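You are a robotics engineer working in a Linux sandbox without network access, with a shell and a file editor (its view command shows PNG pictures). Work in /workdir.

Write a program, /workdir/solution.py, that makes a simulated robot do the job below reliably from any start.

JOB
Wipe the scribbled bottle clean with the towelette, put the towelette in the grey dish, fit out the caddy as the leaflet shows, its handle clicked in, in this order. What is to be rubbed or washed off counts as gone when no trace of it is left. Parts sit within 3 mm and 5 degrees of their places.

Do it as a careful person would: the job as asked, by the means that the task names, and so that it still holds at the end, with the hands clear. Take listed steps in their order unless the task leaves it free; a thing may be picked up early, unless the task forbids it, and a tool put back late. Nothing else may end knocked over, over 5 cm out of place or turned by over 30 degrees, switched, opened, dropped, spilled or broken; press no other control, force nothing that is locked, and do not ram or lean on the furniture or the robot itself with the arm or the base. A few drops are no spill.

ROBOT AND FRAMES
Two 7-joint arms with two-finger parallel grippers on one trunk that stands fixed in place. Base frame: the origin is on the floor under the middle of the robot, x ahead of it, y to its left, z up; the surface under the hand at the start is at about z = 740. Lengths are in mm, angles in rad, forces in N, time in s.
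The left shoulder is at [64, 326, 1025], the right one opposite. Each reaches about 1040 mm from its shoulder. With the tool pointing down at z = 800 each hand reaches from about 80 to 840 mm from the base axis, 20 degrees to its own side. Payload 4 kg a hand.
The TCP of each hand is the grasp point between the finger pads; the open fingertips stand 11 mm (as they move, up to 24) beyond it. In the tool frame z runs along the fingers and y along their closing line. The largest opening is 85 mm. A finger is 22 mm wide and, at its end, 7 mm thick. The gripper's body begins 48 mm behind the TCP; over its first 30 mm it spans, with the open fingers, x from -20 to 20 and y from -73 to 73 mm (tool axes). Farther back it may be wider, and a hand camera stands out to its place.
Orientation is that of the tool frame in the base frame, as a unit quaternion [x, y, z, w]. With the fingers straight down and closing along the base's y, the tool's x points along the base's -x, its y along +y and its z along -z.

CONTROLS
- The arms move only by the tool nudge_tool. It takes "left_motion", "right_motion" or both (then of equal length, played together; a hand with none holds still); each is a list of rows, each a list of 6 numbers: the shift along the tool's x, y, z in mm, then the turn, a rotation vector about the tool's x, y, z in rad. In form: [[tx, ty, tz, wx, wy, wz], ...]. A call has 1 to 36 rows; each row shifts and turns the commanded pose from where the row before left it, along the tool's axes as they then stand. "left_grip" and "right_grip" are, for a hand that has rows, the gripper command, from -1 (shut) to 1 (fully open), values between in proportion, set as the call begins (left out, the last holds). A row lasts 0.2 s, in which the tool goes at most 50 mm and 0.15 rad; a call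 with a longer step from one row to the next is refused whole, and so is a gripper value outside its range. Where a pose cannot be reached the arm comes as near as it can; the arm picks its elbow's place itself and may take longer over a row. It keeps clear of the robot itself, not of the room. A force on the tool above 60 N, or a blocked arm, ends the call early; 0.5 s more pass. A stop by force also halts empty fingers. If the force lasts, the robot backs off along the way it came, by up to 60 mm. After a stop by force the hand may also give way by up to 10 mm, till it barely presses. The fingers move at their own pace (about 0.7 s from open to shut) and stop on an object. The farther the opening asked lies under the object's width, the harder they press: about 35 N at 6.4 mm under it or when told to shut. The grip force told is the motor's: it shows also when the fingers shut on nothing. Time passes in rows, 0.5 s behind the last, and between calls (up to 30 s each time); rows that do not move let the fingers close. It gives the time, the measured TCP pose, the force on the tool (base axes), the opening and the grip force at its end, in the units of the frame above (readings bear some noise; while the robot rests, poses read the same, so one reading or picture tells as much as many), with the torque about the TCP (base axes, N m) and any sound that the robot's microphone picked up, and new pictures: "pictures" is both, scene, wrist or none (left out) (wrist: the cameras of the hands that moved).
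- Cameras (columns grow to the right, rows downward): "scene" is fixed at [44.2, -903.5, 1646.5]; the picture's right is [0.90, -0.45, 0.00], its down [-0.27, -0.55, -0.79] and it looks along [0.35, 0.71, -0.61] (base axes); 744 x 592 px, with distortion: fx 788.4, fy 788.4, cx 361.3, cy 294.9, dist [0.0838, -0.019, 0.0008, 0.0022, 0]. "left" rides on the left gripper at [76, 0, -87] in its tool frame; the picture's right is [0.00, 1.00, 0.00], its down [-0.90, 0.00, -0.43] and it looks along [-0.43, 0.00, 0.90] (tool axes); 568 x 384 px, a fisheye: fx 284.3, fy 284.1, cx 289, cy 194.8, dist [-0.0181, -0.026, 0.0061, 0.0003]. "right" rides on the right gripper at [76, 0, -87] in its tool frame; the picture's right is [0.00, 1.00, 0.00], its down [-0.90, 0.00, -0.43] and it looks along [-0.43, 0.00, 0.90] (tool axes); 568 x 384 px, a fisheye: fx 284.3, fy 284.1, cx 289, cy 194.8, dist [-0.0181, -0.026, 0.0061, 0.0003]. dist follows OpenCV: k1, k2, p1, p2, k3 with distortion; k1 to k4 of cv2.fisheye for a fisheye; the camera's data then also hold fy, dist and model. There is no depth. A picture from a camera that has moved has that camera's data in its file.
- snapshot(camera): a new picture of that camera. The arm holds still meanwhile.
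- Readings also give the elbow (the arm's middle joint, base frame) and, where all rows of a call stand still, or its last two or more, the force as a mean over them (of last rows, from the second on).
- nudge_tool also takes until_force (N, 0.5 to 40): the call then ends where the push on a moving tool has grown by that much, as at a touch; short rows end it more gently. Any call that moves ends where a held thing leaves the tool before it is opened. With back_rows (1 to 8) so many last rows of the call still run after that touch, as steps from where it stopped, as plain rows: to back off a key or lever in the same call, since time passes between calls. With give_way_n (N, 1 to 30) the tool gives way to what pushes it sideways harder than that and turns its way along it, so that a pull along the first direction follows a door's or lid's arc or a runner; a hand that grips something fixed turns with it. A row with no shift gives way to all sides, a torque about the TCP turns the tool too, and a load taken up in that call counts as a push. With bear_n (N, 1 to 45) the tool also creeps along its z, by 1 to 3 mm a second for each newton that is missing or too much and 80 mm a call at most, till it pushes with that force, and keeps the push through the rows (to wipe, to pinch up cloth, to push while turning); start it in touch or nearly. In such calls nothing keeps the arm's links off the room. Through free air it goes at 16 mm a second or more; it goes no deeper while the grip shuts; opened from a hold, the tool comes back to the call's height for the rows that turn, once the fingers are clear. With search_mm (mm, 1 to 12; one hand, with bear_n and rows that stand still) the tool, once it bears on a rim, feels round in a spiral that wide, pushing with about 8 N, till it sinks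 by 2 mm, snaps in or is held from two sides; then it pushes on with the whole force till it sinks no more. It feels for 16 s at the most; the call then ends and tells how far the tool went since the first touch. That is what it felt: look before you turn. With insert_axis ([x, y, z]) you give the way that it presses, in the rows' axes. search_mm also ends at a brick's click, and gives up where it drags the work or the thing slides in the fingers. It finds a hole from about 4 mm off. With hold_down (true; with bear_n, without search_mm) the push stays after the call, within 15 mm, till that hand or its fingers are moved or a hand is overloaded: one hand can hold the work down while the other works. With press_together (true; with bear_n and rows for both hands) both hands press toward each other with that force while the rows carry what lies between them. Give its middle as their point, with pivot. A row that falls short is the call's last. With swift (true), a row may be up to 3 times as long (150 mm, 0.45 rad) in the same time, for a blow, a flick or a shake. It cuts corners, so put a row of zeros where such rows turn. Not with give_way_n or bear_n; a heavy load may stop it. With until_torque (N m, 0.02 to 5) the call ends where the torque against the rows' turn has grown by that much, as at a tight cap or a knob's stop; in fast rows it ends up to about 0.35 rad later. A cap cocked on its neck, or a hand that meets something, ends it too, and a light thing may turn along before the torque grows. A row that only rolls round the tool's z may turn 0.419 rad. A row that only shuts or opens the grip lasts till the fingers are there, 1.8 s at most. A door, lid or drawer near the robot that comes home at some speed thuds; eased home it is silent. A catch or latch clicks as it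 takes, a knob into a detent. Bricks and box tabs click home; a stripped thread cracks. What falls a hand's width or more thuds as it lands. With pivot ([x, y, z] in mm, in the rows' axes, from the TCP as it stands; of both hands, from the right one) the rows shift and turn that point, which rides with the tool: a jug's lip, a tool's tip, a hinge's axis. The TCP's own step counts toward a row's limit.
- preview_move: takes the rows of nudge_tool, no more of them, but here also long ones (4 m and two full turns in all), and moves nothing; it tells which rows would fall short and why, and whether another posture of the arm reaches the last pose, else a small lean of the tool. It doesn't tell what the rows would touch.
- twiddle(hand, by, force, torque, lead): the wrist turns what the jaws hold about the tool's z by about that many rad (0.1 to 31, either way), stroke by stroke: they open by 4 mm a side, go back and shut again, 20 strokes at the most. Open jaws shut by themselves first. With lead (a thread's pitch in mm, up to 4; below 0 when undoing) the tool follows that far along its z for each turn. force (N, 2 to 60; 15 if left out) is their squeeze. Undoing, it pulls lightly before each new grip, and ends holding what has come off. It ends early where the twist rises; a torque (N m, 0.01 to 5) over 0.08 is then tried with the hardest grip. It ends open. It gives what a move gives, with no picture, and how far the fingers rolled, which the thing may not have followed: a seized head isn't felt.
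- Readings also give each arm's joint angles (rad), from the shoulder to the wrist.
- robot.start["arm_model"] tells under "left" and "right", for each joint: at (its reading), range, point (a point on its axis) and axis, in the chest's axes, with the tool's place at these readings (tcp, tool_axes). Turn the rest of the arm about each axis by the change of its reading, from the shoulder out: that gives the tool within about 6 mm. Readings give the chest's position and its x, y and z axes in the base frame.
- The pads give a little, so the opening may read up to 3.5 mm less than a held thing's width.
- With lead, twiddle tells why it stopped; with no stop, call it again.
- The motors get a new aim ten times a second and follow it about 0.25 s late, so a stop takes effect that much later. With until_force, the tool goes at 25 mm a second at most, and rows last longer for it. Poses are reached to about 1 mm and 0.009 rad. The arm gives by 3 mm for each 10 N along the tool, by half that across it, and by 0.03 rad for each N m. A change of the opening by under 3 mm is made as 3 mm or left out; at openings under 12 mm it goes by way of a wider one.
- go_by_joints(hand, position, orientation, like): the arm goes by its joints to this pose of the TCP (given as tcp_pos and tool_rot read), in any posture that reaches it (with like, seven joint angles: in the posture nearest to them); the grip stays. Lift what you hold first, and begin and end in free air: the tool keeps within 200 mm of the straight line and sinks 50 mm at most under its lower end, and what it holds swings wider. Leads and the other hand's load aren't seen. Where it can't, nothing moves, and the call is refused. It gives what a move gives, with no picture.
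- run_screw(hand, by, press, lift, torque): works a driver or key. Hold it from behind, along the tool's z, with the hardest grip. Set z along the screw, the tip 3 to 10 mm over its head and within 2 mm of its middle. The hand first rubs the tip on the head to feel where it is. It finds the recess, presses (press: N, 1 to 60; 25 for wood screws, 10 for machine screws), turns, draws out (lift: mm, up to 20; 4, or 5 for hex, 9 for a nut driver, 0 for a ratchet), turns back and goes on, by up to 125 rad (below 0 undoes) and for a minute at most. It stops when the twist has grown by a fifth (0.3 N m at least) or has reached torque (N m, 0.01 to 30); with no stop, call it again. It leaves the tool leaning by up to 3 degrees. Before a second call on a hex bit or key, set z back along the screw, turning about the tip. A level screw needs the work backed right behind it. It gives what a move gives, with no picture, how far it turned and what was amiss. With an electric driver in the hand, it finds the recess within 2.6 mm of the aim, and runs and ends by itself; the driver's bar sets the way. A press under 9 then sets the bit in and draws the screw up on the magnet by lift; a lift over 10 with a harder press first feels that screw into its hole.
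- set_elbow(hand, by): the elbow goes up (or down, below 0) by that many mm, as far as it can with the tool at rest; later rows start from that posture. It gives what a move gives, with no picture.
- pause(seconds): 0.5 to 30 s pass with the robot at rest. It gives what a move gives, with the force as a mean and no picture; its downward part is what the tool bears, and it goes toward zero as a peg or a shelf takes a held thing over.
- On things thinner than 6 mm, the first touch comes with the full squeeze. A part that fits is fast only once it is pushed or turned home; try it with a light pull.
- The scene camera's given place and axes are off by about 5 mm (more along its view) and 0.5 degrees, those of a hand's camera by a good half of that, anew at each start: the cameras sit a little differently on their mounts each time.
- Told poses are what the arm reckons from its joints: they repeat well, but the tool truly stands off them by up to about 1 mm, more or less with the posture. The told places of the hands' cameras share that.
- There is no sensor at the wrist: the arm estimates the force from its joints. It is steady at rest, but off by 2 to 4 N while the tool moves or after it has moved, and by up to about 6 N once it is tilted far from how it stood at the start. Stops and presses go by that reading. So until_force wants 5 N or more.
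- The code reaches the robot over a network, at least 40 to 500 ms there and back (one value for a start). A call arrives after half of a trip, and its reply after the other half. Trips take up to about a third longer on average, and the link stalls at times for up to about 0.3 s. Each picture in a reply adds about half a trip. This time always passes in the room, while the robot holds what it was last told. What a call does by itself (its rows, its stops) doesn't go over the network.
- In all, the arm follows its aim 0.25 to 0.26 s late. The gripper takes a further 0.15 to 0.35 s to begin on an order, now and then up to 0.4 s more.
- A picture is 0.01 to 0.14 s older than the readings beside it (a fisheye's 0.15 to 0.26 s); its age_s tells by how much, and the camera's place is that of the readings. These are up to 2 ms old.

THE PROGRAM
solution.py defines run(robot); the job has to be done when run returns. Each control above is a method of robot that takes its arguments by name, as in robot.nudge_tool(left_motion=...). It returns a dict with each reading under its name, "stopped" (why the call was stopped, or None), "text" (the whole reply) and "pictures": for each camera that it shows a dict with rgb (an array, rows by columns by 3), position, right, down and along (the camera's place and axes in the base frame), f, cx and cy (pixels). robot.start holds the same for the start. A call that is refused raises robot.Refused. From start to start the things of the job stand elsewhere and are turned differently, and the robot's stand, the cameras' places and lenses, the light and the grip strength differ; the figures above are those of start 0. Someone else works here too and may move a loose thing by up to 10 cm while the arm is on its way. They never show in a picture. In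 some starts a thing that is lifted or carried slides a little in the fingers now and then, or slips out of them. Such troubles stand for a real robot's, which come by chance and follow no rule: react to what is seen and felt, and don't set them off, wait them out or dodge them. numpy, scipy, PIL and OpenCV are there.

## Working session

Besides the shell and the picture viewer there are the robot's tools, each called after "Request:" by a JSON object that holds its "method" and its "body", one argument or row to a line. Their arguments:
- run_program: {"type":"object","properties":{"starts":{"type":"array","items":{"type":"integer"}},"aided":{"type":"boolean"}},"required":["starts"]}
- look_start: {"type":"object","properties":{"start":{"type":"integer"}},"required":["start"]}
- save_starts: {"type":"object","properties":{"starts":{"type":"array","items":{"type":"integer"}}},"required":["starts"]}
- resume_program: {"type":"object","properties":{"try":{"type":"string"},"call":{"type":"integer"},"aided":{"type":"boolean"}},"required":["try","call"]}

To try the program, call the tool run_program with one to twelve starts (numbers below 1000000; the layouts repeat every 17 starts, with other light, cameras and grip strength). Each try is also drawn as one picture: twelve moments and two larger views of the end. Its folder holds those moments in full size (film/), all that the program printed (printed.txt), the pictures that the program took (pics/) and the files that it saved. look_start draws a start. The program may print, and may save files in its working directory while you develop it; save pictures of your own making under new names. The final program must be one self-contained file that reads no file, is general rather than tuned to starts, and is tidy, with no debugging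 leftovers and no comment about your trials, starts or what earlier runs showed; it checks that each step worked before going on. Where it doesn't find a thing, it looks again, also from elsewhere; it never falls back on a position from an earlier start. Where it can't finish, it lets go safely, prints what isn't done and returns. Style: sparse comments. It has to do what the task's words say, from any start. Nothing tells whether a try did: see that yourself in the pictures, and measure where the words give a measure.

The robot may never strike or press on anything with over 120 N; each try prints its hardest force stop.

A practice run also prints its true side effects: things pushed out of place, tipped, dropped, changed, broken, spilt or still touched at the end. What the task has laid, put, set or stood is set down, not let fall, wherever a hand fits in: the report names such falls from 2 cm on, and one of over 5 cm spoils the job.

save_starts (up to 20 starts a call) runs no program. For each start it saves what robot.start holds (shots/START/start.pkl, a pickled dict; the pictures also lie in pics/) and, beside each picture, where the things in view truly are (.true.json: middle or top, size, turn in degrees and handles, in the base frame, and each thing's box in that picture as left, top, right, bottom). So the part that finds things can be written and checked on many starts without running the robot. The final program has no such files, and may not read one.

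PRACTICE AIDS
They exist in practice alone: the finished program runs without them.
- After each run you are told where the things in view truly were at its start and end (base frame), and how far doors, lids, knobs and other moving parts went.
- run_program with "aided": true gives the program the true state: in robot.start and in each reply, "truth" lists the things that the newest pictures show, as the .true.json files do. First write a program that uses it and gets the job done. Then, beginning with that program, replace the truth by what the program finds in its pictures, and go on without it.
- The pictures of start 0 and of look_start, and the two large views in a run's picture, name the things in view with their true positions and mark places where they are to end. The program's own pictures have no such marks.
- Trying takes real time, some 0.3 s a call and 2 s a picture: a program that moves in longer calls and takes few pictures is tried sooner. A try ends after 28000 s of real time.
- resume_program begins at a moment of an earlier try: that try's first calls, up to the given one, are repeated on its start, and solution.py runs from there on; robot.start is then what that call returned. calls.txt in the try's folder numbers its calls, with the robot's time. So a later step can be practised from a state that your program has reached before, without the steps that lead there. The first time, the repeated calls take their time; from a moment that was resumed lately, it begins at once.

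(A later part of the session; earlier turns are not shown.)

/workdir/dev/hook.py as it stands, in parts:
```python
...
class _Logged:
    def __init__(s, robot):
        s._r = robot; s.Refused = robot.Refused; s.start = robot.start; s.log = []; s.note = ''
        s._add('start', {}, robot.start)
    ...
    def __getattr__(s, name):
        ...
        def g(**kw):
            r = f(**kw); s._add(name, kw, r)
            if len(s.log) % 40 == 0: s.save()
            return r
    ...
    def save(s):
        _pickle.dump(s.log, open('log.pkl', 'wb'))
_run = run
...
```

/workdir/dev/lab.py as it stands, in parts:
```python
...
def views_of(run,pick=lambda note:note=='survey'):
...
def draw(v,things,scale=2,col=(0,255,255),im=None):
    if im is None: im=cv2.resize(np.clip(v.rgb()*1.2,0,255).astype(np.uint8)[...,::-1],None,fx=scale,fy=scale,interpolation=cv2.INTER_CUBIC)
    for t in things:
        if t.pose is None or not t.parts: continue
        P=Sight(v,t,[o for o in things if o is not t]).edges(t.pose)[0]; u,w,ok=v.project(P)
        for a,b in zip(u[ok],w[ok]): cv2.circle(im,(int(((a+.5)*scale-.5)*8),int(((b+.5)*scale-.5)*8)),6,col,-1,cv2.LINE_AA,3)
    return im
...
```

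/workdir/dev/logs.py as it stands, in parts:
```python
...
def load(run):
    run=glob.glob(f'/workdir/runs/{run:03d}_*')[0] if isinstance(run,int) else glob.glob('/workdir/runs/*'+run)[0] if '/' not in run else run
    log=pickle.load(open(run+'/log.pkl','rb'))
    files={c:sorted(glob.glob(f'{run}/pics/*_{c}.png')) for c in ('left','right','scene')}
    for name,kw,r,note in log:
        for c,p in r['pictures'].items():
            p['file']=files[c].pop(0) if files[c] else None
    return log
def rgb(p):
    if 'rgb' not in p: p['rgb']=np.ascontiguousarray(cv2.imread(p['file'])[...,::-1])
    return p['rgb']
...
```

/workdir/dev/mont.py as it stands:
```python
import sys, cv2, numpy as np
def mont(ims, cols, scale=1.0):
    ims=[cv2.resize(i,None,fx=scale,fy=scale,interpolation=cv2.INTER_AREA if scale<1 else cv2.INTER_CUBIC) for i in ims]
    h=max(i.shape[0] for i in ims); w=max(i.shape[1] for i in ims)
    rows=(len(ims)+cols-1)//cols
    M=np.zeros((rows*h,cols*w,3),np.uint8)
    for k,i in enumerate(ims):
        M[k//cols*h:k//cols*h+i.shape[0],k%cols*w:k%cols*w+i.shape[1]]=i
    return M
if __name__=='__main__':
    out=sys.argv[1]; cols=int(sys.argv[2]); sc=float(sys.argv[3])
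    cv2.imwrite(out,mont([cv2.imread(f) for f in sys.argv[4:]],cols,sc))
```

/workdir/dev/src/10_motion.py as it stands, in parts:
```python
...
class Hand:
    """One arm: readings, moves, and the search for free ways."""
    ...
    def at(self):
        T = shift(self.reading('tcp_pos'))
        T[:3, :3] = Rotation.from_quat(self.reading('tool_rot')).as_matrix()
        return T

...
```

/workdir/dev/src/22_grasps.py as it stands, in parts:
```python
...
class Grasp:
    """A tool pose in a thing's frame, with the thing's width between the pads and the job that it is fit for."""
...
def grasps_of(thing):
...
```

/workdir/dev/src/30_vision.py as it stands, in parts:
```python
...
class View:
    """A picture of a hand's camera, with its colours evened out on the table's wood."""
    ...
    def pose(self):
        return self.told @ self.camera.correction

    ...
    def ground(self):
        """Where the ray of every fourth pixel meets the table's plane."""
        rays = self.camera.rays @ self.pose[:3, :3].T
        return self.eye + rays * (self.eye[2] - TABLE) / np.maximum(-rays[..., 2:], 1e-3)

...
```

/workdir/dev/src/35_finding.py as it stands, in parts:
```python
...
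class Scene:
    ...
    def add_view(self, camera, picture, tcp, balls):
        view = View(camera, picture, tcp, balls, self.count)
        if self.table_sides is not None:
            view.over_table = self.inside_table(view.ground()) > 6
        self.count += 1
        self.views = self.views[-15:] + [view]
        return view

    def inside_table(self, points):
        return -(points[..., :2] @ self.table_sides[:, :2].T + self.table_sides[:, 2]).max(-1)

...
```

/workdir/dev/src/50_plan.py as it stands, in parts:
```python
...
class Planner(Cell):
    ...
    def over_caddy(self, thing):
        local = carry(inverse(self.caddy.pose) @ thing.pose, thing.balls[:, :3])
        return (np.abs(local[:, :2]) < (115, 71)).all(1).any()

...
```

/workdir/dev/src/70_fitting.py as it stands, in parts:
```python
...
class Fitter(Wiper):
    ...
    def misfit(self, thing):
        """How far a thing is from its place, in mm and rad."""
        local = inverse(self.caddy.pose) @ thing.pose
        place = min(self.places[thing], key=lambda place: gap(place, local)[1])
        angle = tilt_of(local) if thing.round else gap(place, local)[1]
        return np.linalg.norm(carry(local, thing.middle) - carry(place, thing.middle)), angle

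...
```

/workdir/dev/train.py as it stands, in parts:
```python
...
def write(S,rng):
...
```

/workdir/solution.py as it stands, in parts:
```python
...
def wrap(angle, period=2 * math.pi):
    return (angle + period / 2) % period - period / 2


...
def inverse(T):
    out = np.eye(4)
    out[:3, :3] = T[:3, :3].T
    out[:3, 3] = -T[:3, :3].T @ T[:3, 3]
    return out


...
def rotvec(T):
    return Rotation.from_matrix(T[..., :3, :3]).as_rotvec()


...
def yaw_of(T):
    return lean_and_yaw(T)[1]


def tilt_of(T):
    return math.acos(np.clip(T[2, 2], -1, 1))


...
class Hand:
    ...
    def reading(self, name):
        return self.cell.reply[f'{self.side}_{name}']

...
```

```bash
cd /workdir; ls runs/009_start0 runs/009_start0/film; cat runs/009_start0/printed.txt | tail -5; python3 - <<'E'
import sys; sys.path.insert(0,'dev')
from logs import *
log=load('009_start0')
for t in log[-1][2]['truth']: print(t)
print(log[-1][2]['text'])
E
```

```text
runs/009_start0:
calls.txt
film
film.png
log.pkl
out.txt
pics
printed.txt
solution.py

runs/009_start0/film:
00_0s.png
01_22s.png
02_41s.png
03_51s.png
04_63s.png
05_75s.png
06_94s.png
07_105s.png
08_117s.png
09_134s.png
10_164s.png
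11_173s.png
real 255 cpu 1 [([555.0, 112.0, 862.0], -85.0, 0, [792.0, 931.0])] [([555.0, 112.0, 775.0], -85.0, 0, [740.0, 810.0])]
[([555.0, 112.0, 862.0], -85.0, 0, [792.0, 931.0])] [([555.0, 112.0, 775.0], -85.0, 0, [740.0, 810.0])]

{'name': 'towelette', 'centre': [353.0, 119.0, 745.0], 'corners': [[287.0, 63.0, 741.0], [411.0, 51.0, 742.0], [419.0, 187.0, 740.0], [294.0, 192.0, 740.0]], 'top_z': 757.0, 'own_corners': [[294.0, 192.0, 740.0], [287.0, 63.0, 741.0], [411.0, 51.0, 742.0], [419.0, 187.0, 740.0]], 'lies_open': 0.92}
{'name': 'scribbled bottle', 'centre': [676.0, 154.0, 806.0], 'size': [54.0, 32.0, 132.0], 'yaw': -114.0, 'tilt': 0, 'foot_top_z': [740.0, 872.0]}
{'name': 'grey dish', 'top': [363.0, 390.0, 743.0], 'size': [182.0, 138.0], 'yaw': -90.0}
{'name': 'toiletry caddy', 'centre': [555.0, 112.0, 775.0], 'size': [263.0, 146.0, 70.0], 'yaw': -85.0, 'tilt': 0, 'foot_top_z': [740.0, 810.0]}
{'name': 'long divider', 'centre': [555.0, 112.0, 782.0], 'size': [227.0, 3.0, 76.0], 'yaw': -85.0, 'tilt': 0, 'foot_top_z': [744.0, 820.0]}
{'name': 'short divider', 'centre': [552.0, 150.0, 782.0], 'size': [139.0, 3.0, 76.0], 'yaw': 5.0, 'tilt': 0, 'foot_top_z': [744.0, 820.0]}
{'name': 'short divider', 'centre': [559.0, 74.0, 782.0], 'size': [139.0, 3.0, 76.0], 'yaw': 5.0, 'tilt': 0, 'foot_top_z': [744.0, 820.0]}
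{'name': 'bath foam bottle', 'centre': [361.0, -162.0, 803.0], 'size': [56.0, 32.0, 126.0], 'yaw': 156.0, 'tilt': 0, 'foot_top_z': [740.0, 866.0]}
{'name': 'hair oil bottle', 'centre': [583.0, -138.0, 804.0], 'size': [38.0, 38.0, 128.0], 'yaw': 59.0, 'tilt': 0, 'foot_top_z': [740.0, 868.0]}
{'name': 'talc shaker', 'centre': [360.0, 5.0, 797.0], 'size': [44.0, 44.0, 114.0], 'yaw': 10.0, 'tilt': 0, 'foot_top_z': [740.0, 854.0]}
{'name': 'hand cream tube', 'centre': [515.0, -319.0, 800.0], 'size': [50.0, 33.0, 120.0], 'yaw': 124.0, 'tilt': 0, 'foot_top_z': [740.0, 860.0]}
{'name': 'deodorant stick', 'centre': [333.0, -277.0, 796.0], 'size': [50.0, 30.0, 112.0], 'yaw': 79.0, 'tilt': 0, 'foot_top_z': [740.0, 852.0]}
{'name': 'carrying handle', 'centre': [555.0, 112.0, 862.0], 'size': [263.0, 18.0, 139.0], 'yaw': -85.0, 'tilt': 0, 'foot_top_z': [792.0, 931.0]}
{'name': 'leaflet', 'centre': [825.0, 98.0, 873.0], 'size': [420.0, 193.0, 265.0], 'yaw': -89.0, 'tilt': 0, 'foot_top_z': [740.0, 1005.0]}
{'name': 'divider stand', 'centre': [581.0, 410.0, 752.0], 'size': [272.0, 150.0, 24.0], 'yaw': -82.0, 'tilt': 0, 'foot_top_z': [740.0, 764.0]}
{'name': 'grey dish', 'centre': [363.0, 390.0, 751.0], 'size': [190.0, 145.0, 22.0], 'yaw': -90.0, 'tilt': 0, 'foot_top_z': [740.0, 762.0]}
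time_s: 173.3
left_tcp_pos: [554.8, 112.1, 967.0]
left_tool_rot: [0.676, 0.737, 0.001, -0.001]
left_wrist_force: [0.5, 1.6, 0.3]
left_mean force: [0.58, 1.61, 0.2]
left_torque: [-0.22, 0.04, 0.03]
left_opening: 40.0
left_finger_force: 0.0
left_joint angles: [0.475, 0.607, 0.11, 1.269, -0.065, 1.271, -2.021]
left_elbow: [277.0, 225.1, 1370.2]
right_tcp_pos: [494.9, -57.0, 892.2]
right_tool_rot: [0.864, -0.175, 0.16, -0.444]
right_wrist_force: [3.3, -0.2, -0.3]
right_mean force: [2.29, 0.31, 0.27]
right_torque: [-0.03, 0.12, 0.54]
right_opening: 85.3
right_finger_force: 0.0
right_joint angles: [-0.552, 0.979, -1.101, 2.299, 3.063, 0.41, 2.843]
right_elbow: [350.1, -519.0, 1263.9]
right joints allow a turn about the tool's z of: [6.283, -0.175]
chest position: [-0.1, -0.0, 1024.8]
chest axes: [[1.0, 0.0, 0.0001], [0.0, 1.0, 0.0], [-0.0001, 0.0, 1.0]]
```

```bash
cd /workdir/dev; cat > devlog.py <<'E'


# ---- development tracing (never in the final file)
_DEPTH = [0]
def _truth(job):
    out = getattr(job, '_truth', {}); job._truth = out; k = 0
    names = {'scribbled bottle':'conditioner bottle','hair oil bottle':'hair oil','bath foam bottle':'bath foam','hand cream tube':'hand cream','deodorant stick':'deodorant','talc shaker':'talc','carrying handle':'handle','toiletry caddy':'caddy','grey dish':'dish','divider stand':'stand'}
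    seen = {}
    for t in job.reply.get('truth', []):
        if 'centre' in t: seen.setdefault(names.get(t['name'], t['name']), []).append(t)
    return seen
def _err(job, thing):
    if thing.pose is None: return 'none'
    c = thing.centre; s = f'{c.round(1)} yaw {math.degrees(yaw_of(thing.pose)):.1f} tilt {math.degrees(tilt_of(thing.pose)):.1f}'
    ts = _truth(job).get('short divider' if 'short' in thing.name else thing.name)
    if ts:
        t = min(ts, key=lambda t: np.linalg.norm(c-t['centre']))
        s += f" ERR {(c-t['centre']).round(1)} {wrap(math.degrees(yaw_of(thing.pose))-t.get('yaw',0), 360 if 'oil' in thing.name else 180):.1f} t{t.get('tilt')}"
    return s
def _short(a):
    if isinstance(a, Thing): return a.name
    if isinstance(a, Hand): return a.side
    if isinstance(a, Grasp): return f'<{a.role} c{a.cost:.1f} w{a.width:.0f} at {a.pose[:3,3].round()} z{a.pose[:3,2].round(1)}>'
    if isinstance(a, np.ndarray): return f'{a[:3,3].round()}' if a.shape == (4, 4) else 'arr'
    if isinstance(a, (tuple, list)): return '(' + ' '.join(_short(x) for x in a[:5]) + ')' if len(a) < 6 else 'list'
    if isinstance(a, View): return f'view{a.number}'
    if isinstance(a, float): return f'{a:.2f}'
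    return str(a)[:20]
def _trace(name, after=None, enter=True):
    f = getattr(Job, name); static = isinstance(next(c.__dict__[name] for c in Job.__mro__ if name in c.__dict__), staticmethod)
    def g(job, *a, **k):
        head = f"{'  '*_DEPTH[0]}[{len(job.robot.log)} {job.reply['time_s']:.0f}s] {name} {' '.join(_short(x) for x in a)}"
        if enter: print(head)
        _DEPTH[0] += 1; note = job.robot.note; job.robot.note = name+' '+' '.join(x.name for x in a if isinstance(x, Thing))
        try:
            r = f(*a, **k) if static else f(job, *a, **k)
        except Exception as e:
            if not enter: print(head, 'RAISED', e)
            raise
        finally:
            _DEPTH[0] -= 1; job.robot.note = note
        if after or not enter: print(head if not enter else '  '*_DEPTH[0]+'=', '->', after(job, r, *a) if after else _short(r))
        return r
    setattr(Job, name, g)
for _n in ('take', 'set_down', 'pass_on', 'seat', 'seat_handle', 'press_handle', 'recover', 'unload', 'take_towelette', 'drop_towelette', 'rub', 'let_go'): _trace(_n)
for _n in ('plan', 'lower', 'marked', 'towelette_in_dish', 'inspect', 'review'): _trace(_n, enter=False)
_trace('survey', lambda j, r: '\n    '+'\n    '.join(t.name+' '+_err(j, t) for t in j.things))
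_trace('track', lambda j, r, t, *a: _err(j, t)+(' misfit %.1f %.1f' % (j.misfit(t)[0], math.degrees(j.misfit(t)[1])) if t in j.places and j.over_caddy(t) else ''), False)
_trace('check_grasp', lambda j, r, h: _err(j, h.load)+f' slid {(inverse(h.grasp) @ h.hold.pose)[:3,3].round(1)} {np.degrees(rotvec(inverse(h.grasp) @ h.hold.pose)).round(1)}', False)
_trace('locate', lambda j, r, t: _err(j, t)+(' LOOSE' if t.play is LOOSE else ''))
_trace('hunt', lambda j, r, *a: f'{_short(r[0])} {r[2]}', False)
_trace('read_label', lambda j, r, t: _err(j, t))
_trace('find_scribble', lambda j, r: _err(j, j.scribbled))
_trace('doubt', lambda j, r, *a: '', False)
_trace('close_on', lambda j, r, h, g: f'{h.opening} {h.reading("finger_force")} {h.force}', False)
E
cat > build.sh <<'E'
#!/bin/sh
# build.sh final | dev [patch files]
cd /workdir/dev
if [ "$1" = final ]; then cat src/*.py > ../solution.py; else shift; cat src/*.py devlog.py "$@" hook.py > ../solution.py; fi
python3 -m py_compile ../solution.py && rm -rf ../__pycache__ && wc -l ../solution.py
E
chmod +x build.sh
cat > nowipe.py <<'E'
Job.wipe = Job.put_towelette_away = lambda job: True
E
./build.sh dev nowipe.py
```

```text
2663 ../solution.py
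```

Request:
{"method": "run_program", "body": {
  "starts": [0,1,2,3],
  "aided": true
}}

```text
start 0: the program ran to its end; ended at 230 s after 99 calls; force stops 0; side effects: none; picture: runs/012_start0/film.png
truly, at the start (base frame, mm): towelette middle [353.0, 119.0, 745.0], its own corners [[294.0, 192.0, 740.0], [287.0, 63.0, 741.0], [411.0, 51.0, 742.0], [419.0, 187.0, 740.0]], 92% lying open; scribbled bottle middle [676.0, 154.0, 806.0], turned -114.0 degrees; grey dish top [363.0, 390.0, 743.0], turned -90.0 degrees; toiletry caddy middle [552.0, 113.0, 775.0], turned -87.0 degrees; long divider middle [600.0, 413.0, 783.0], turned -82.0 degrees; short divider middle [521.0, 402.0, 783.0], turned -82.0 degrees; short divider middle [561.0, 407.0, 783.0], turned -82.0 degrees; bath foam bottle middle [361.0, -162.0, 803.0], turned 156.0 degrees; hair oil bottle middle [583.0, -138.0, 804.0], turned 59.0 degrees; talc shaker middle [360.0, 5.0, 797.0], turned 10.0 degrees; hand cream tube middle [515.0, -319.0, 800.0], turned 124.0 degrees; deodorant stick middle [333.0, -277.0, 796.0], turned 79.0 degrees; carrying handle middle [640.0, 419.0, 815.0], turned -82.0 degrees; grey dish middle [363.0, 390.0, 751.0], turned -90.0 degrees; divider stand middle [581.0, 410.0, 752.0], turned -82.0 degrees
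truly, at the end (base frame, mm): towelette middle [353.0, 119.0, 745.0], its own corners [[294.0, 192.0, 740.0], [287.0, 63.0, 741.0], [411.0, 51.0, 742.0], [419.0, 187.0, 740.0]], 92% lying open; scribbled bottle middle [676.0, 154.0, 806.0], turned -114.0 degrees; grey dish top [363.0, 390.0, 743.0], turned -90.0 degrees; toiletry caddy middle [554.0, 112.0, 775.0], turned -88.0 degrees; long divider middle [554.0, 112.0, 782.0], turned -88.0 degrees; short divider middle [521.0, 402.0, 783.0], turned -82.0 degrees; short divider middle [556.0, 74.0, 782.0], turned 2.0 degrees; bath foam bottle middle [361.0, -162.0, 803.0], turned 156.0 degrees; hair oil bottle middle [583.0, -138.0, 804.0], turned 59.0 degrees; talc shaker middle [360.0, 5.0, 797.0], turned 10.0 degrees; hand cream tube middle [515.0, -319.0, 800.0], turned 124.0 degrees; deodorant stick middle [333.0, -277.0, 796.0], turned 79.0 degrees; carrying handle middle [640.0, 419.0, 815.0], turned -82.0 degrees; grey dish middle [363.0, 390.0, 751.0], turned -90.0 degrees; orange miniature middle [537.0, -620.0, 779.0], turned -90.0 degrees; divider stand middle [581.0, 410.0, 752.0], turned -82.0 degrees
real 460 cpu 23 [97 222s] let_go 
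  [97 222s] recover

start 1: the program ran to its end; ended at 253 s after 96 calls; force stops 0; side effects: none; picture: runs/012_start1/film.png
truly, at the start (base frame, mm): towelette middle [453.0, -31.0, 745.0], its own corners [[394.0, 42.0, 740.0], [387.0, -87.0, 741.0], [511.0, -99.0, 742.0], [519.0, 37.0, 740.0]], 92% lying open; scribbled bottle middle [683.0, -266.0, 806.0], turned -81.0 degrees; grey dish top [463.0, 240.0, 743.0], turned -90.0 degrees; toiletry caddy middle [632.0, -86.0, 775.0], turned 92.0 degrees; long divider middle [729.0, 291.0, 783.0], turned -87.0 degrees; short divider middle [649.0, 288.0, 783.0], turned -87.0 degrees; short divider middle [689.0, 289.0, 783.0], turned -87.0 degrees; bath foam bottle middle [481.0, -308.0, 803.0], turned 176.0 degrees; hair oil bottle middle [529.0, -436.0, 804.0], turned -5.0 degrees; talc shaker middle [568.0, -288.0, 797.0], turned -157.0 degrees; hand cream tube middle [755.0, -272.0, 800.0], turned -102.0 degrees; deodorant stick middle [598.0, -412.0, 796.0], turned -81.0 degrees; carrying handle middle [769.0, 293.0, 815.0], turned -87.0 degrees; grey dish middle [463.0, 240.0, 751.0], turned -90.0 degrees
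truly, at the end (base frame, mm): towelette middle [453.0, -31.0, 744.0], its own corners [[395.0, 44.0, 740.0], [388.0, -96.0, 740.0], [507.0, -110.0, 740.0], [520.0, 37.0, 740.0]], 98% lying open; scribbled bottle middle [683.0, -266.0, 806.0], turned -81.0 degrees; grey dish top [463.0, 240.0, 743.0], turned -90.0 degrees; toiletry caddy middle [632.0, -86.0, 775.0], turned 92.0 degrees; long divider middle [481.0, -179.0, 778.0], turned -89.0 degrees; short divider middle [649.0, 288.0, 783.0], turned -87.0 degrees; short divider middle [689.0, 289.0, 783.0], turned -87.0 degrees; bath foam bottle middle [481.0, -309.0, 803.0], turned 175.0 degrees; hair oil bottle middle [529.0, -436.0, 804.0], turned -5.0 degrees; talc shaker middle [568.0, -288.0, 797.0], turned -157.0 degrees; hand cream tube middle [755.0, -272.0, 800.0], turned -102.0 degrees; deodorant stick middle [598.0, -412.0, 796.0], turned -81.0 degrees; carrying handle middle [769.0, 293.0, 815.0], turned -87.0 degrees; rack post middle [568.0, 632.0, 795.0], turned 90.0 degrees; corner cap middle [510.0, 632.0, 764.0], turned 90.0 degrees; rack post middle [626.0, 632.0, 795.0], turned 90.0 degrees
real 1149 cpu 553   [91 205s] unload left
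    [93 244s] doubt long divider 36 ->

start 2: the program ran to its end; ended at 316 s after 99 calls; force stops 0; side effects: none; picture: runs/012_start2/film.png
truly, at the start (base frame, mm): towelette middle [503.0, 119.0, 745.0], its own corners [[444.0, 192.0, 740.0], [437.0, 63.0, 741.0], [561.0, 51.0, 742.0], [569.0, 187.0, 740.0]], 92% lying open; scribbled bottle middle [451.0, -115.0, 806.0], turned -25.0 degrees; grey dish top [513.0, 390.0, 743.0], turned -90.0 degrees; toiletry caddy middle [661.0, 93.0, 775.0], turned -84.0 degrees; long divider middle [734.0, 441.0, 783.0], turned -81.0 degrees; short divider middle [656.0, 427.0, 783.0], turned -81.0 degrees; short divider middle [695.0, 434.0, 783.0], turned -81.0 degrees; bath foam bottle middle [608.0, -145.0, 803.0], turned -140.0 degrees; hair oil bottle middle [476.0, -14.0, 804.0], turned -84.0 degrees; talc shaker middle [751.0, -164.0, 797.0], turned -62.0 degrees; hand cream tube middle [716.0, -89.0, 800.0], turned 22.0 degrees; deodorant stick middle [605.0, -340.0, 796.0], turned -56.0 degrees; carrying handle middle [774.0, 447.0, 815.0], turned -81.0 degrees; grey dish middle [513.0, 390.0, 751.0], turned -90.0 degrees
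truly, at the end (base frame, mm): towelette middle [503.0, 119.0, 745.0], its own corners [[444.0, 192.0, 740.0], [437.0, 63.0, 741.0], [561.0, 51.0, 742.0], [569.0, 187.0, 740.0]], 92% lying open; scribbled bottle middle [451.0, -115.0, 806.0], turned -25.0 degrees; grey dish top [513.0, 390.0, 743.0], turned -90.0 degrees; toiletry caddy middle [665.0, 92.0, 775.0], turned -84.0 degrees; long divider middle [665.0, 91.0, 782.0], turned -84.0 degrees; short divider middle [656.0, 427.0, 783.0], turned -81.0 degrees; short divider middle [669.0, 54.0, 782.0], turned 6.0 degrees; bath foam bottle middle [608.0, -145.0, 803.0], turned -140.0 degrees; hair oil bottle middle [476.0, -14.0, 804.0], turned -84.0 degrees; talc shaker middle [751.0, -164.0, 797.0], turned -62.0 degrees; hand cream tube middle [716.0, -89.0, 800.0], turned 22.0 degrees; deodorant stick middle [605.0, -340.0, 796.0], turned -56.0 degrees; carrying handle middle [774.0, 447.0, 815.0], turned -81.0 degrees; grey dish middle [513.0, 390.0, 751.0], turned -90.0 degrees; soap saucer middle [546.0, -630.0, 751.0], turned -86.0 degrees; guest soap middle [478.0, -715.0, 753.0], turned -98.0 degrees
real 1148 cpu 477 [99 283s] let_go 
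  [99 283s] recover

start 3: the program ran to its end; ended at 153 s after 46 calls; force stops 0; side effects: none; picture: runs/012_start3/film.png
truly, at the start (base frame, mm): towelette middle [403.0, 119.0, 745.0], its own corners [[344.0, 192.0, 740.0], [337.0, 63.0, 741.0], [461.0, 51.0, 742.0], [469.0, 187.0, 740.0]], 92% lying open; scribbled bottle middle [406.0, -214.0, 806.0], turned 111.0 degrees; grey dish top [413.0, 390.0, 743.0], turned -90.0 degrees; toiletry caddy middle [579.0, 87.0, 775.0], turned 91.0 degrees; long divider middle [678.0, 415.0, 783.0], turned -101.0 degrees; short divider middle [599.0, 430.0, 783.0], turned -101.0 degrees; short divider middle [638.0, 422.0, 783.0], turned -101.0 degrees; bath foam bottle middle [714.0, -71.0, 803.0], turned 42.0 degrees; hair oil bottle middle [406.0, -61.0, 804.0], turned -62.0 degrees; talc shaker middle [676.0, -181.0, 797.0], turned 7.0 degrees; hand cream tube middle [592.0, -156.0, 800.0], turned -85.0 degrees; deodorant stick middle [532.0, -89.0, 796.0], turned 13.0 degrees; carrying handle middle [717.0, 407.0, 815.0], turned -101.0 degrees; grey dish middle [413.0, 390.0, 751.0], turned -90.0 degrees; leaflet middle [861.0, 24.0, 873.0], turned -90.0 degrees
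truly, at the end (base frame, mm): towelette middle [403.0, 119.0, 745.0], its own corners [[344.0, 192.0, 740.0], [337.0, 63.0, 741.0], [461.0, 51.0, 742.0], [469.0, 187.0, 740.0]], 92% lying open; scribbled bottle middle [406.0, -214.0, 806.0], turned 111.0 degrees; grey dish top [413.0, 390.0, 743.0], turned -90.0 degrees; toiletry caddy middle [579.0, 87.0, 775.0], turned 91.0 degrees; long divider middle [677.0, 414.0, 783.0], turned -101.0 degrees; short divider middle [599.0, 430.0, 783.0], turned -101.0 degrees; short divider middle [638.0, 422.0, 783.0], turned -101.0 degrees; bath foam bottle middle [714.0, -71.0, 803.0], turned 42.0 degrees; hair oil bottle middle [406.0, -61.0, 804.0], turned -62.0 degrees; talc shaker middle [676.0, -181.0, 797.0], turned 7.0 degrees; hand cream tube middle [592.0, -156.0, 800.0], turned -85.0 degrees; deodorant stick middle [532.0, -89.0, 796.0], turned 13.0 degrees; carrying handle middle [717.0, 407.0, 815.0], turned -101.0 degrees; grey dish middle [413.0, 390.0, 751.0], turned -90.0 degrees; soap saucer middle [446.0, -630.0, 751.0], turned -86.0 degrees; orange miniature middle [587.0, -620.0, 779.0], turned -90.0 degrees
real 846 cpu 462 [46 120s] let_go 
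  [46 120s] recover
```

```bash
cd /workdir/runs; cut -c1-210 012_start0/out.txt | head -90; echo ======; cut -c1-200 012_start3/out.txt | sed -n 17,60p
```

```text
[1 0s] survey 
= -> 
    leaflet [821.9 110.7 872.5] yaw -87.9 tilt 0.0
    caddy [551.6 113.  775.1] yaw -87.3 tilt 0.1 ERR [-0.4  0.   0.1] -0.3 t0
    dish [362.6 388.8 750.9] yaw -89.8 tilt 0.1 ERR [-0.4 -1.2 -0.1] 0.2 t0
    stand [581.6 406.8 752. ] yaw -81.0 tilt 0.0 ERR [ 0.6 -3.2 -0. ] 1.0 t0
    towelette [351.8 123.2 743. ] yaw 84.3 tilt 0.0 ERR [-1.2  4.2 -2. ] 84.3 tNone
    handle [639.7 419.2 815.3] yaw -81.6 tilt 0.0 ERR [-0.3  0.2  0.3] 0.4 t0
    long divider [600.5 413.4 783.1] yaw -81.5 tilt 0.8 ERR [0.5 0.4 0.1] 0.5 t0
    first short divider [560.7 407.2 783.2] yaw -81.4 tilt 0.3 ERR [-0.3  0.2  0.2] 0.6 t0
    second short divider [520.9 400.1 783.1] yaw -81.6 tilt 0.0 ERR [-0.1 -1.9  0.1] 0.4 t0
    conditioner bottle [675.9 154.  805.9] yaw 63.5 tilt 0.1 ERR [-0.1  0.  -0.1] -2.5 t0
    hair oil [ 582.8 -137.4  803.7] yaw 59.8 tilt 0.1 ERR [-0.2  0.6 -0.3] 0.8 t0
    bath foam [ 360.4 -162.1  802.9] yaw 156.3 tilt 0.0 ERR [-0.6 -0.1 -0.1] 0.3 t0
    hand cream [ 514.6 -319.5  800.1] yaw 124.4 tilt 0.1 ERR [-0.4 -0.5  0.1] 0.4 t0
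    deodorant [ 332.7 -277.2  795.9] yaw 81.2 tilt 0.1 ERR [-0.3 -0.2 -0.1] 2.2 t0
    talc [359.5   4.5 797.3] yaw 56.9 tilt 0.0 ERR [-0.5 -0.5  0.3] 46.9 t0
[20 57s] plan long divider (([552. 113. 744.] 0.00) ([552. 113. 744.] 0.00)) 82.00 seat -> (goal left <seat c0.0 w39 at [ 0.  0. 83.] z[ 0.  0. -1.]> [552. 113. 744.] None)
[20 57s] take left long divider <seat c0.0 w39 at [ 0.  0. 83.] z[ 0.  0. -1.]>
    [22 65s] doubt long divider 8 -> 
  [22 65s] track long divider 4 RAISED the long divider is not where it was
Trying again: the long divider is not where it was
[22 65s] recover 
[23 66s] locate long divider
  [25 70s] hunt long divider (view8 view9) arr [601. 414. 745.] -> [600. 413. 745.] False
  [27 76s] hunt long divider (view8 view9 view10) arr [601. 414. 745.] -> [600. 413. 745.] True
= -> [600.3 412.8 782.9] yaw -81.5 tilt 0.1 ERR [ 0.3 -0.2 -0.1] 0.5 t0
[27 76s] plan long divider (([552. 113. 744.] 0.00) ([552. 113. 744.] 0.00)) 82.00 seat -> (goal left <seat c0.1 w39 at [ 0. -3. 83.] z[-0.   0.1 -1. ]> [552. 113. 744.] None)
[27 76s] take left long divider <seat c0.1 w39 at [ 0. -3. 83.] z[-0.   0.1 -1. ]>
  [29 81s] track long divider 4 -> [600.3 412.6 782.9] yaw -81.5 tilt 0.2 ERR [ 0.3 -0.4 -0.1] 0.5 t0
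  [33 87s] close_on left <seat c0.1 w39 at [ 0. -3. 83.] z[-0.   0.1 -1. ]> -> 38.0 34.9 [ 0.7 -1.2 -0.1]
[35 90s] seat left [0. 0. 4.]
  [37 94s] track caddy 1 -> [551.7 112.7 774.7] yaw -87.3 tilt 0.1 ERR [-0.3 -0.3 -0.3] -0.3 t0
  [37 94s] check_grasp left -> [551.  111.9 859.2] yaw -87.1 tilt 0.3 ERR [ 0.  -0.1 -0.8] -0.1 t0 slid [-1.   0.1  4. ] [-0.3 -0.5 -0.3]
  [42 99s] lower left [552. 113. 744.] 5 7 -> -0.63
  [47 109s] track caddy 1 -> [553.9 111.8 774.3] yaw -87.4 tilt 0.1 ERR [-0.1 -0.2 -0.7] -0.4 t0
[47 109s] plan first short divider (([556.  74. 743.] 0.00) ([556.  74. 743.] 0.00)) 82.00 seat -> (goal left <seat c0.0 w39 at [ 0.  0. 83.] z[ 0.  0. -1.]> [556.  74. 743.] None)
[47 109s] take left first short divider <seat c0.0 w39 at [ 0.  0. 83.] z[ 0.  0. -1.]>
  [49 112s] track first short divider 4 -> [560.5 406.9 782.5] yaw -81.6 tilt 0.2 ERR [-0.5 -0.1 -0.5] 0.4 t0
  [51 117s] close_on left <seat c0.0 w39 at [ 0.  0. 83.] z[ 0.  0. -1.]> -> 38.3 34.2 [ 0.7  0.4 -0.2]
[53 120s] seat left [38.  0.  4.]
  [55 126s] track caddy 1 -> [554.4 111.7 774.3] yaw -87.4 tilt 0.1 ERR [ 0.4 -0.3 -0.7] -0.4 t0
  [55 126s] check_grasp left -> [555.5  73.9 862. ] yaw 3.0 tilt 0.6 ERR [ 0.5 -0.1 -1. ] -0.0 t0 slid [0.2 0.1 0.5] [-0.1 -0.5 -0.2]
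  [60 130s] lower left [556.  74. 743.] 5 7 -> -0.34
  [65 140s] doubt first short divider 16 -> 
Trying again: the first short divider is not where it was
[65 140s] recover 
[66 141s] locate first short divider
  [69 151s] hunt first short divider (view16 view17) arr [556.  74. 743.] -> [414. 122. 742.] False
  [72 158s] hunt first short divider (view16 view17 view18) arr [556.  74. 743.] -> [ 540. -130.  932.] False
  [74 162s] hunt first short divider (view16 view17 view18 view19) arr [556.  74. 743.] -> [330. 114. 742.] False
  [76 166s] hunt first short divider (view17 view18 view19 view20) arr [556.  74. 743.] -> [414. 122. 742.] False
  [88 200s] hunt first short divider (view21 view22 view23 view24 view25) None [556.  74. 743.] -> [743.  81. 880.] False
  [90 205s] hunt first short divider (view22 view23 view24 view25 view26) None [556.  74. 743.] -> [775. -16. 821.] False
  [92 208s] hunt first short divider list None [556.  74. 743.] -> [830.   6. 870.] False
  [95 216s] hunt first short divider list None [556.  74. 743.] -> [788. 113. 903.] False
  [97 222s] hunt first short divider list None [556.  74. 743.] -> [773. -18. 830.] False
Not done: fitting out the caddy (the first short divider cannot be found).
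[97 222s] let_go 
  [97 222s] recover 
======
    talc [ 676.6 -181.   797.3] yaw 172.5 tilt 0.0 ERR [ 0.6 -0.   0.3] -14.5 t0
[20 61s] plan long divider (([579.  86. 744.] 0.00) ([579.  86. 744.] 0.00)) 82.00 seat -> (goal left <seat c0.0 w39 at [ 0.  0. 83.] z[ 0.  0. -1.]> [579.  86. 744.] None)
[20 61s] take left long divider <seat c0.0 w39 at [ 0.  0. 83.] z[ 0.  0. -1.]>
    [22 70s] doubt long divider 8 -> 
  [22 70s] track long divider 4 RAISED the long divider is not where it was
Trying again: the long divider is not where it was
[22 70s] recover 
[23 72s] locate long divider
  [25 76s] hunt long divider (view8 view9) arr [678. 415. 745.] -> [640. 450. 864.] False
  [27 81s] hunt long divider (view8 view9 view10) arr [678. 415. 745.] -> [678. 414. 745.] True
= -> [677.5 414.2 783. ] yaw -100.7 tilt 0.1 ERR [-0.5 -0.8 -0. ] 0.3 t0
[27 81s] plan long divider (([579.  86. 744.] 0.00) ([579.  86. 744.] 0.00)) 82.00 seat -> (goal left <seat c0.1 w39 at [ 0. -3. 83.] z[-0.   0.1 -1. ]> [579.  86. 744.] None)
[27 81s] take left long divider <seat c0.1 w39 at [ 0. -3. 83.] z[-0.   0.1 -1. ]>
  [29 85s] doubt dish 11 -> 
Trying again: the dish is not where it was
[29 85s] recover 
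[30 86s] locate dish
  [32 90s] hunt dish (view11 view12) arr [413. 389. 740.] -> [408. 393. 740.] True
= -> [408.  392.7 750.9] yaw 96.4 tilt 0.1 ERR [-5.   2.7 -0.1] 6.4 t0
[32 90s] plan long divider (([579.  86. 744.] 0.00) ([579.  86. 744.] 0.00)) 82.00 seat -> (goal left <seat c0.3 w39 at [ 0. -7. 82.] z[-0.   0.3 -1. ]> [579.  86. 744.] None)
[32 90s] take left long divider <seat c0.3 w39 at [ 0. -7. 82.] z[-0.   0.3 -1. ]>
  [34 94s] doubt dish 13 -> 
Trying again: the dish is not where it was
[34 94s] recover 
[35 96s] locate dish
  [37 100s] hunt dish (view13 view14) arr [408. 393. 740.] -> [413. 389. 740.] True
= -> [413.  388.9 751.2] yaw -89.9 tilt 0.2 ERR [ 0.  -1.1  0.2] 0.1 t0
[37 100s] plan long divider (([579.  86. 744.] 0.00) ([579.  86. 744.] 0.00)) 82.00 seat -> (goal left <seat c0.3 w39 at [-0. -7. 82.] z[ 0.   0.3 -1. ]> [579.  86. 744.] None)
[37 100s] take left long divider <seat c0.3 w39 at [-0. -7. 82.] z[ 0.   0.3 -1. ]>
  [39 107s] track long divider 4 -> [677.6 415.  783.7] yaw -100.8 tilt 0.5 ERR [-0.4 -0.   0.7] 0.2 t0
  [41 111s] close_on left <seat c0.3 w39 at [-0. -7. 82.] z[ 0.   0.3 -1. ]> -> 38.0 28.5 [-1.6 -0.2  0.3]
Trying again: the left hand was stopped: stopped in row 3 (left hand): the held thing left the tool; the commanded pose is now the measured one
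[43 115s] recover 
  [43 115s] doubt long divider 16 -> 
[44 117s] locate long divider
Trying again: no camera gets a view of the place
[46 120s] recover 
[46 120s] locate long divider
Trying again: no camera gets a view of the place
[46 120s] recover 
[46 120s] locate long divider
Trying again: no camera gets a view of the place
[46 120s] recover 
[46 120s] locate long divider
```

```bash
cd /workdir/runs; for s in 1 2; do echo ====$s; tail -n +18 012_start$s/out.txt | sed 's/<[^>]*>//g; s/(([^)]*) ([^)]*))//' | cut -c1-170 | uniq -f2 | head -64; done
```

```text
====1
[20 62s] plan long divider  82.00 seat -> (goal left  [632. -86. 744.] None)
[20 62s] take left long divider 
  [22 71s] doubt dish 8 -> 
Trying again: the dish is not where it was
[22 71s] recover 
[23 73s] locate dish
  [25 76s] hunt dish (view8 view9) arr [464. 240. 740.] -> [463. 240. 740.] True
= -> [463.2 239.7 751.2] yaw -89.9 tilt 0.0 ERR [ 0.2 -0.3  0.2] 0.1 t0
[25 76s] plan long divider  82.00 seat -> (goal left  [632. -86. 744.] None)
[25 76s] take left long divider 
  [27 80s] doubt dish 10 -> 
Trying again: the dish is not where it was
[27 80s] recover 
[28 82s] locate dish
  [30 85s] hunt dish (view10 view11) arr [463. 240. 740.] -> [463. 239. 740.] True
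= -> [463.2 239.5 751.3] yaw -89.9 tilt 0.1 ERR [ 0.2 -0.5  0.3] 0.1 t0
[30 85s] plan long divider  82.00 seat -> (goal left  [632. -86. 744.] None)
[30 85s] take left long divider 
  [32 89s] doubt dish 12 -> 
Trying again: the dish is not where it was
[32 89s] recover 
[33 91s] locate dish
  [35 95s] hunt dish (view12 view13) arr [463. 239. 740.] -> [463. 240. 740.] True
= -> [463.2 239.6 751.2] yaw -89.9 tilt 0.0 ERR [ 0.2 -0.4  0.2] 0.1 t0
[35 95s] plan long divider  82.00 seat -> (goal left  [632. -86. 744.] None)
[35 95s] take left long divider 
  [37 98s] doubt dish 14 -> 
Trying again: the dish is not where it was
[37 98s] recover 
[38 100s] locate dish
  [40 104s] hunt dish (view14 view15) arr [463. 240. 740.] -> [463. 240. 740.] True
= -> [463.3 239.7 751.1] yaw 90.2 tilt 0.0 ERR [ 0.3 -0.3  0.1] 0.2 t0
[40 104s] plan long divider  82.00 seat -> (goal left  [632. -86. 744.] None)
[40 104s] take left long divider 
  [42 108s] doubt dish 16 -> 
Trying again: the dish is not where it was
[42 108s] recover 
[43 110s] locate dish
  [45 113s] hunt dish (view16 view17) arr [463. 240. 740.] -> [463. 240. 740.] False
  [47 118s] hunt dish (view16 view17 view18) arr [463. 240. 740.] -> [463. 240. 740.] False
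  [49 122s] hunt dish (view16 view17 view18 view19) arr [463. 240. 740.] -> [463. 240. 740.] True
= -> [463.3 239.9 751.1] yaw 90.0 tilt 0.2 ERR [ 0.3 -0.1  0.1] -0.0 t0
[49 122s] plan long divider  82.00 seat -> (goal left  [632. -86. 744.] None)
[49 122s] take left long divider 
  [51 125s] doubt dish 20 -> 
Trying again: the dish is not where it was
[51 125s] recover 
[52 127s] locate dish
  [54 131s] hunt dish (view20 view21) arr [463. 240. 740.] -> [463. 240. 740.] True
= -> [463.4 239.7 751.1] yaw -90.0 tilt 0.0 ERR [ 0.4 -0.3  0.1] -0.0 t0
[54 131s] plan long divider  82.00 seat -> (goal left  [632. -86. 744.] None)
[54 131s] take left long divider 
  [56 135s] doubt dish 22 -> 
Trying again: the dish is not where it was
[56 135s] recover 
[57 136s] locate dish
  [59 140s] hunt dish (view22 view23) arr [463. 240. 740.] -> [464. 240. 740.] True
= -> [463.5 239.8 751.2] yaw -89.9 tilt 0.1 ERR [ 0.5 -0.2  0.2] 0.1 t0
[59 140s] plan long divider  82.00 seat -> (goal left  [632. -86. 744.] None)
[59 140s] take left long divider 
  [61 144s] doubt dish 24 -> 
Trying again: the dish is not where it was
[61 144s] recover 
[62 146s] locate dish
====2
[20 64s] plan long divider  82.00 seat -> (goal left  [661.  92. 744.] None)
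[20 64s] take left long divider 
    [22 72s] doubt long divider 8 -> 
  [22 72s] track long divider 4 RAISED the long divider is not where it was
Trying again: the long divider is not where it was
[22 72s] recover 
[23 74s] locate long divider
  [25 78s] hunt long divider (view8 view9) arr [734. 440. 745.] -> [733. 440. 745.] False
  [27 84s] hunt long divider (view8 view9 view10) arr [734. 440. 745.] -> [734. 441. 745.] True
= -> [733.8 440.8 783.1] yaw -80.6 tilt 0.3 ERR [-0.2 -0.2  0.1] 0.4 t0
[27 84s] plan long divider  82.00 seat -> (goal left  [661.  92. 744.] None)
[27 84s] take left long divider 
  [29 89s] track long divider 4 -> [734.  440.8 782.9] yaw -80.5 tilt 0.3 ERR [-0.  -0.2 -0.1] 0.5 t0
  [32 95s] close_on left  -> 38.1 39.2 [-2.  -1.3  0.7]
[34 98s] seat left [ 0. -0.  4.]
  [36 104s] track caddy 1 -> [660.2  92.2 775. ] yaw 96.2 tilt 0.1 ERR [-0.8 -0.8  0. ] 0.2 t0
  [36 104s] check_grasp left -> [659.9  92.5 863.7] yaw -83.9 tilt 1.0 ERR [-1.1 -0.5 -0.3] 0.1 t1 slid [-0.2  0.   0.8] [-0.3 -1.2  0.2]
  [38 106s] lower left [660.  92. 744.] 5 7 -> -0.15
  [43 117s] track caddy 1 -> [663.3  91.9 774.9] yaw 96.1 tilt 0.1 ERR [-0.7 -0.1 -0.1] 0.1 t0
[43 117s] plan first short divider  82.00 seat -> (goal left  [667.  54. 744.] None)
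[43 117s] take left first short divider 
  [45 122s] track first short divider 4 -> [694.5 433.5 782.7] yaw -80.7 tilt 0.4 ERR [-0.5 -0.5 -0.3] 0.3 t0
  [48 128s] close_on left  -> 38.1 39.6 [ 0.1 -0.1  2.3]
[50 131s] seat left [-38.  -0.   4.]
  [52 138s] track caddy 1 -> [663.9  91.9 775.1] yaw 96.0 tilt 0.1 ERR [-0.1 -0.1  0.1] 0.0 t0
  [52 138s] check_grasp left -> [667.7  54.8 864. ] yaw 6.4 tilt 0.2 ERR [ 0.7 -0.2 -0. ] 0.4 t1 slid [0.6 0.1 0.4] [-0.2  0.5 -0.2]
  [56 142s] lower left [668.  54. 744.] 5 7 -> 6.75
  [61 154s] doubt first short divider 16 -> 
Trying again: the first short divider is not where it was
[61 154s] recover 
[62 156s] locate first short divider
  [65 164s] hunt first short divider (view16 view17) arr [668.  54. 744.] -> [573. 120. 742.] False
Trying again: no camera gets a view of the place
[66 169s] recover 
[66 169s] locate first short divider
  [68 178s] hunt first short divider (view16 view17 view18) arr [668.  54. 744.] -> [567. 122. 742.] False
Trying again: no camera gets a view of the place
[69 184s] recover 
[69 184s] locate first short divider
  [71 192s] hunt first short divider (view17 view18 view19) arr [668.  54. 744.] -> [491.  61. 742.] False
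  [74 202s] doubt dish 20 -> 
  [74 202s] hunt first short divider (view18 view19 view20) arr [668.  54. 744.] -> [522. 143. 741.] False
  [76 209s] hunt first short divider (view18 view19 view20 view21) arr [668.  54. 744.] -> [535. 140. 742.] False
  [78 214s] hunt first short divider (view19 view20 view21 view22) arr [668.  54. 744.] -> [528. 139. 742.] False
  [94 261s] hunt first short divider list None [668.  54. 744.] -> [522. 342. 785.] False
  [96 266s] hunt first short divider (view26 view27 view28 view29 view30) None [668.  54. 744.] -> [531. 329. 742.] False
  [98 276s] hunt first short divider list None [668.  54. 744.] -> [493. 399. 742.] False
Trying again: no camera gets a view of the place
[98 276s] recover 
[99 283s] locate dish
Trying again: no camera gets a view of the place
[99 283s] recover 
[99 283s] locate dish
Trying again: no camera gets a view of the place
[99 283s] recover 
[99 283s] locate dish
Trying again: no camera gets a view of the place
[99 283s] recover 
[99 283s] locate dish
Trying again: no camera gets a view of the place
[99 283s] recover 
[99 283s] locate dish
Trying again: no camera gets a view of the place
[99 283s] recover 
```

```bash
cd /workdir/dev; cat >> devlog.py <<'E'
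def _snap(job, label):
    name = lambda t: t and t.name
    plays = {id(v): k for k, v in globals().items() if k in ('STANDING', 'IN_SLOT', 'IN_CADDY', 'IN_HAND', 'LOOSE')}
    job.robot.snaps.append((len(job.robot.log), label, dict(
        things={t.name: (t.pose, t.since, plays.get(id(t.play)), t.doubted, t.front_known) for t in job.things},
        hands={h.side: (h.aim, name(h.load), h.grasp, h.hold and dict(h.hold.__dict__), h.pinch, h.busy) for h in job.hands},
        cams={s: (c.correction, c.gain) for s, c in job.cameras.items()}, views=[v.number for v in job.views], count=job.count,
        waiting=[t.name for t in job.waiting], fitted=[t.name for t in job.fitted], walls=list(job.walls), table=job.table_sides,
        places={t.name: p for t, p in job.places.items()})))
_add_view = Job.add_view
def _av(job, camera, picture, tcp, balls):
    v = _add_view(job, camera, picture, tcp, balls)
    job.robot.shots[v.number] = (len(job.robot.log)-1, [s for s, c in job.cameras.items() if c is camera][0], tcp, balls, v.gain)
    _snap(job, f'view {v.number}'); return v
Job.add_view = _av
for _n in ('peek', 'tour'):
    def _w(f, n):
        def g(job, *a, **k):
            _snap(job, n); return f(job, *a, **k)
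        return g
    setattr(Job, _n, _w(getattr(Job, _n), _n))
_travel = Hand.travel
def _tv(hand, goal, *a, **k):
    try:
        return _travel(hand, goal, *a, **k)
    except NoWay as e:
        _snap(hand.cell, 'noway'); hand.cell.robot.snaps[-1][2]['goal'] = (hand.side, goal); print('   NOWAY', len(hand.cell.robot.log), e, hand.at[:3, 3].round(), goal[:3, 3].round()); raise
Hand.travel = _tv
E
python3 - <<'E'
s=open('devlog.py').read()
s=s.replace("        if enter: print(head)\n","        if enter: print(head)\n        _snap(job, name+' '+' '.join(x.name for x in a if isinstance(x, Thing)))\n")
s=s.replace("""f'<{a.role} c{a.cost:.1f} w{a.width:.0f} at {a.pose[:3,3].round()} z{a.pose[:3,2].round(1)}>'""","""f'<{a.role} c{a.cost:.1f} w{a.width:.0f}>'""")
s=s.replace("""        head = f"{'  '*_DEPTH[0]}[{len(job.robot.log)} {job.reply['time_s']:.0f}s] {name} {' '.join(_short(x) for x in a)}\"""","""        head = f"{' '*_DEPTH[0]}[{len(job.robot.log)}] {name} {' '.join(_short(x) for x in a if isinstance(x, (Thing, Hand, Grasp)))}\"""")
s=s.replace("""s = f'{c.round(1)} yaw {math.degrees(yaw_of(thing.pose)):.1f} tilt {math.degrees(tilt_of(thing.pose)):.1f}'""","""s = f'{c.round()} y{math.degrees(yaw_of(thing.pose)):.0f} t{math.degrees(tilt_of(thing.pose)):.0f}'""")
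s=s.replace("def _trace(name","def _p(*a): print(' '.join(' '.join(map(str, a)).split()).replace('[ ', '[').replace('. ', ' ').replace('.]', ']').join((' '*(len(a[0])-len(a[0].lstrip())), '')))\ndef _trace(name")
s=s.replace("if after or not enter: print(head if","if after or not enter: (print if name == 'survey' else _p)(head if")
open('devlog.py','w').write(s)
s=open('hook.py').read()
s=s.replace("s.log = []; s.note = ''","s.log = []; s.note = ''; s.snaps = []; s.shots = {}")
s=s.replace("        _pickle.dump(s.log, open('log.pkl', 'wb'))","        _pickle.dump(s.log, open('log.pkl', 'wb')); _pickle.dump((s.snaps, s.shots), open('snaps.pkl', 'wb'))")
s=s.replace("len(s.log) % 40 == 0","len(s.log) % 100 == 0")
open('hook.py','w').write(s)
E
cat >> lab.py <<'E'
_G={}; _RUNS={}
def snaps(run):
    if run not in _RUNS: _RUNS[run]=(load(run),*pickle.load(open(glob.glob('/workdir/runs/*'+run)[0]+'/snaps.pkl','rb')))
    return _RUNS[run]
def restore(run,label='',call=0,nth=0,grasps=False):
    """the Job as it was at the first snapshot at/after call whose label starts so"""
    log,sn,shots=snaps(run); n,lab,S=[s for s in sn if s[0]>=call and s[1].startswith(label)][nth]
    for p in log[0][2]['pictures'].values():
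        if p['file']: rgb(p)
    J=Job(types.SimpleNamespace(start=log[0][2])); by={t.name:t for t in (*J.things,J.bundle)}; by[None]=None
    for e in log[:n]: J.reply.update(e[2])
    for t in J.things:
        t.pose,t.since,pl,t.doubted,t.front_known=S['things'][t.name]; t.play=globals()[pl]
    for t in J.order:
        if grasps and t.name not in _G: _G[t.name]=grasps_of(t)
        t.grasps=_G[t.name] if grasps else [1]
    for h in J.hands:
        h.aim,l,h.grasp,hold,h.pinch,h.busy=S['hands'][h.side]; h.load=by[l]
        if hold: h.hold=Grasp.__new__(Grasp); h.hold.__dict__.update(hold)
    J.waiting=[by[k] for k in S['waiting']]; J.fitted=[by[k] for k in S['fitted']]; J.walls=S['walls']; J.table_sides=S['table']; J.places={by[k]:p for k,p in S['places'].items()}
    for k in S['views']:
        i,side,tcp,balls,gain=shots[k]; p=log[i][2]['pictures'][side]; rgb(p); J.count=k; J.cameras[side].gain=gain
        v=J.add_view(J.cameras[side],p,tcp,balls); v.call=i; v.side=side; v.truth=log[i][2].get('truth'); p.pop('rgb')
    for s,(c,g) in S['cams'].items(): J.cameras[s].correction=c
    for v in J.views:
        if J.table_sides is not None: v.over_table=J.inside_table(v.ground())>6
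    J.count=S['count']; J.snap=S; J.n=n; return J
def classes(v,scale=1):
    pal=np.array([(40,90,140),(230,230,230),(200,180,0),(140,0,120),(0,220,240),(20,40,80),(0,140,0),(170,220,240),(170,130,250),(200,60,0),(250,200,160),(0,0,0),(90,120,120)],np.float32)
    return cv2.resize((View.table[v.codes]@pal).astype(np.uint8),None,fx=scale,fy=scale,interpolation=cv2.INTER_NEAREST)
E
python3 - <<'E'
import sys; sys.path.insert(0,'/workdir/dev')
from lab import *
ims=[]
for run,idx in (('012_start0',(21,64)),('012_start1',(21,))):
    vs=views_of(run,lambda n:True)
    for v in vs:
        if v.call in idx: ims+= [draw(v,[],1),classes(v)]
cv2.imwrite('/tmp/a.png',mont(ims,2,1.0))
E
```

```text
(no output)
```

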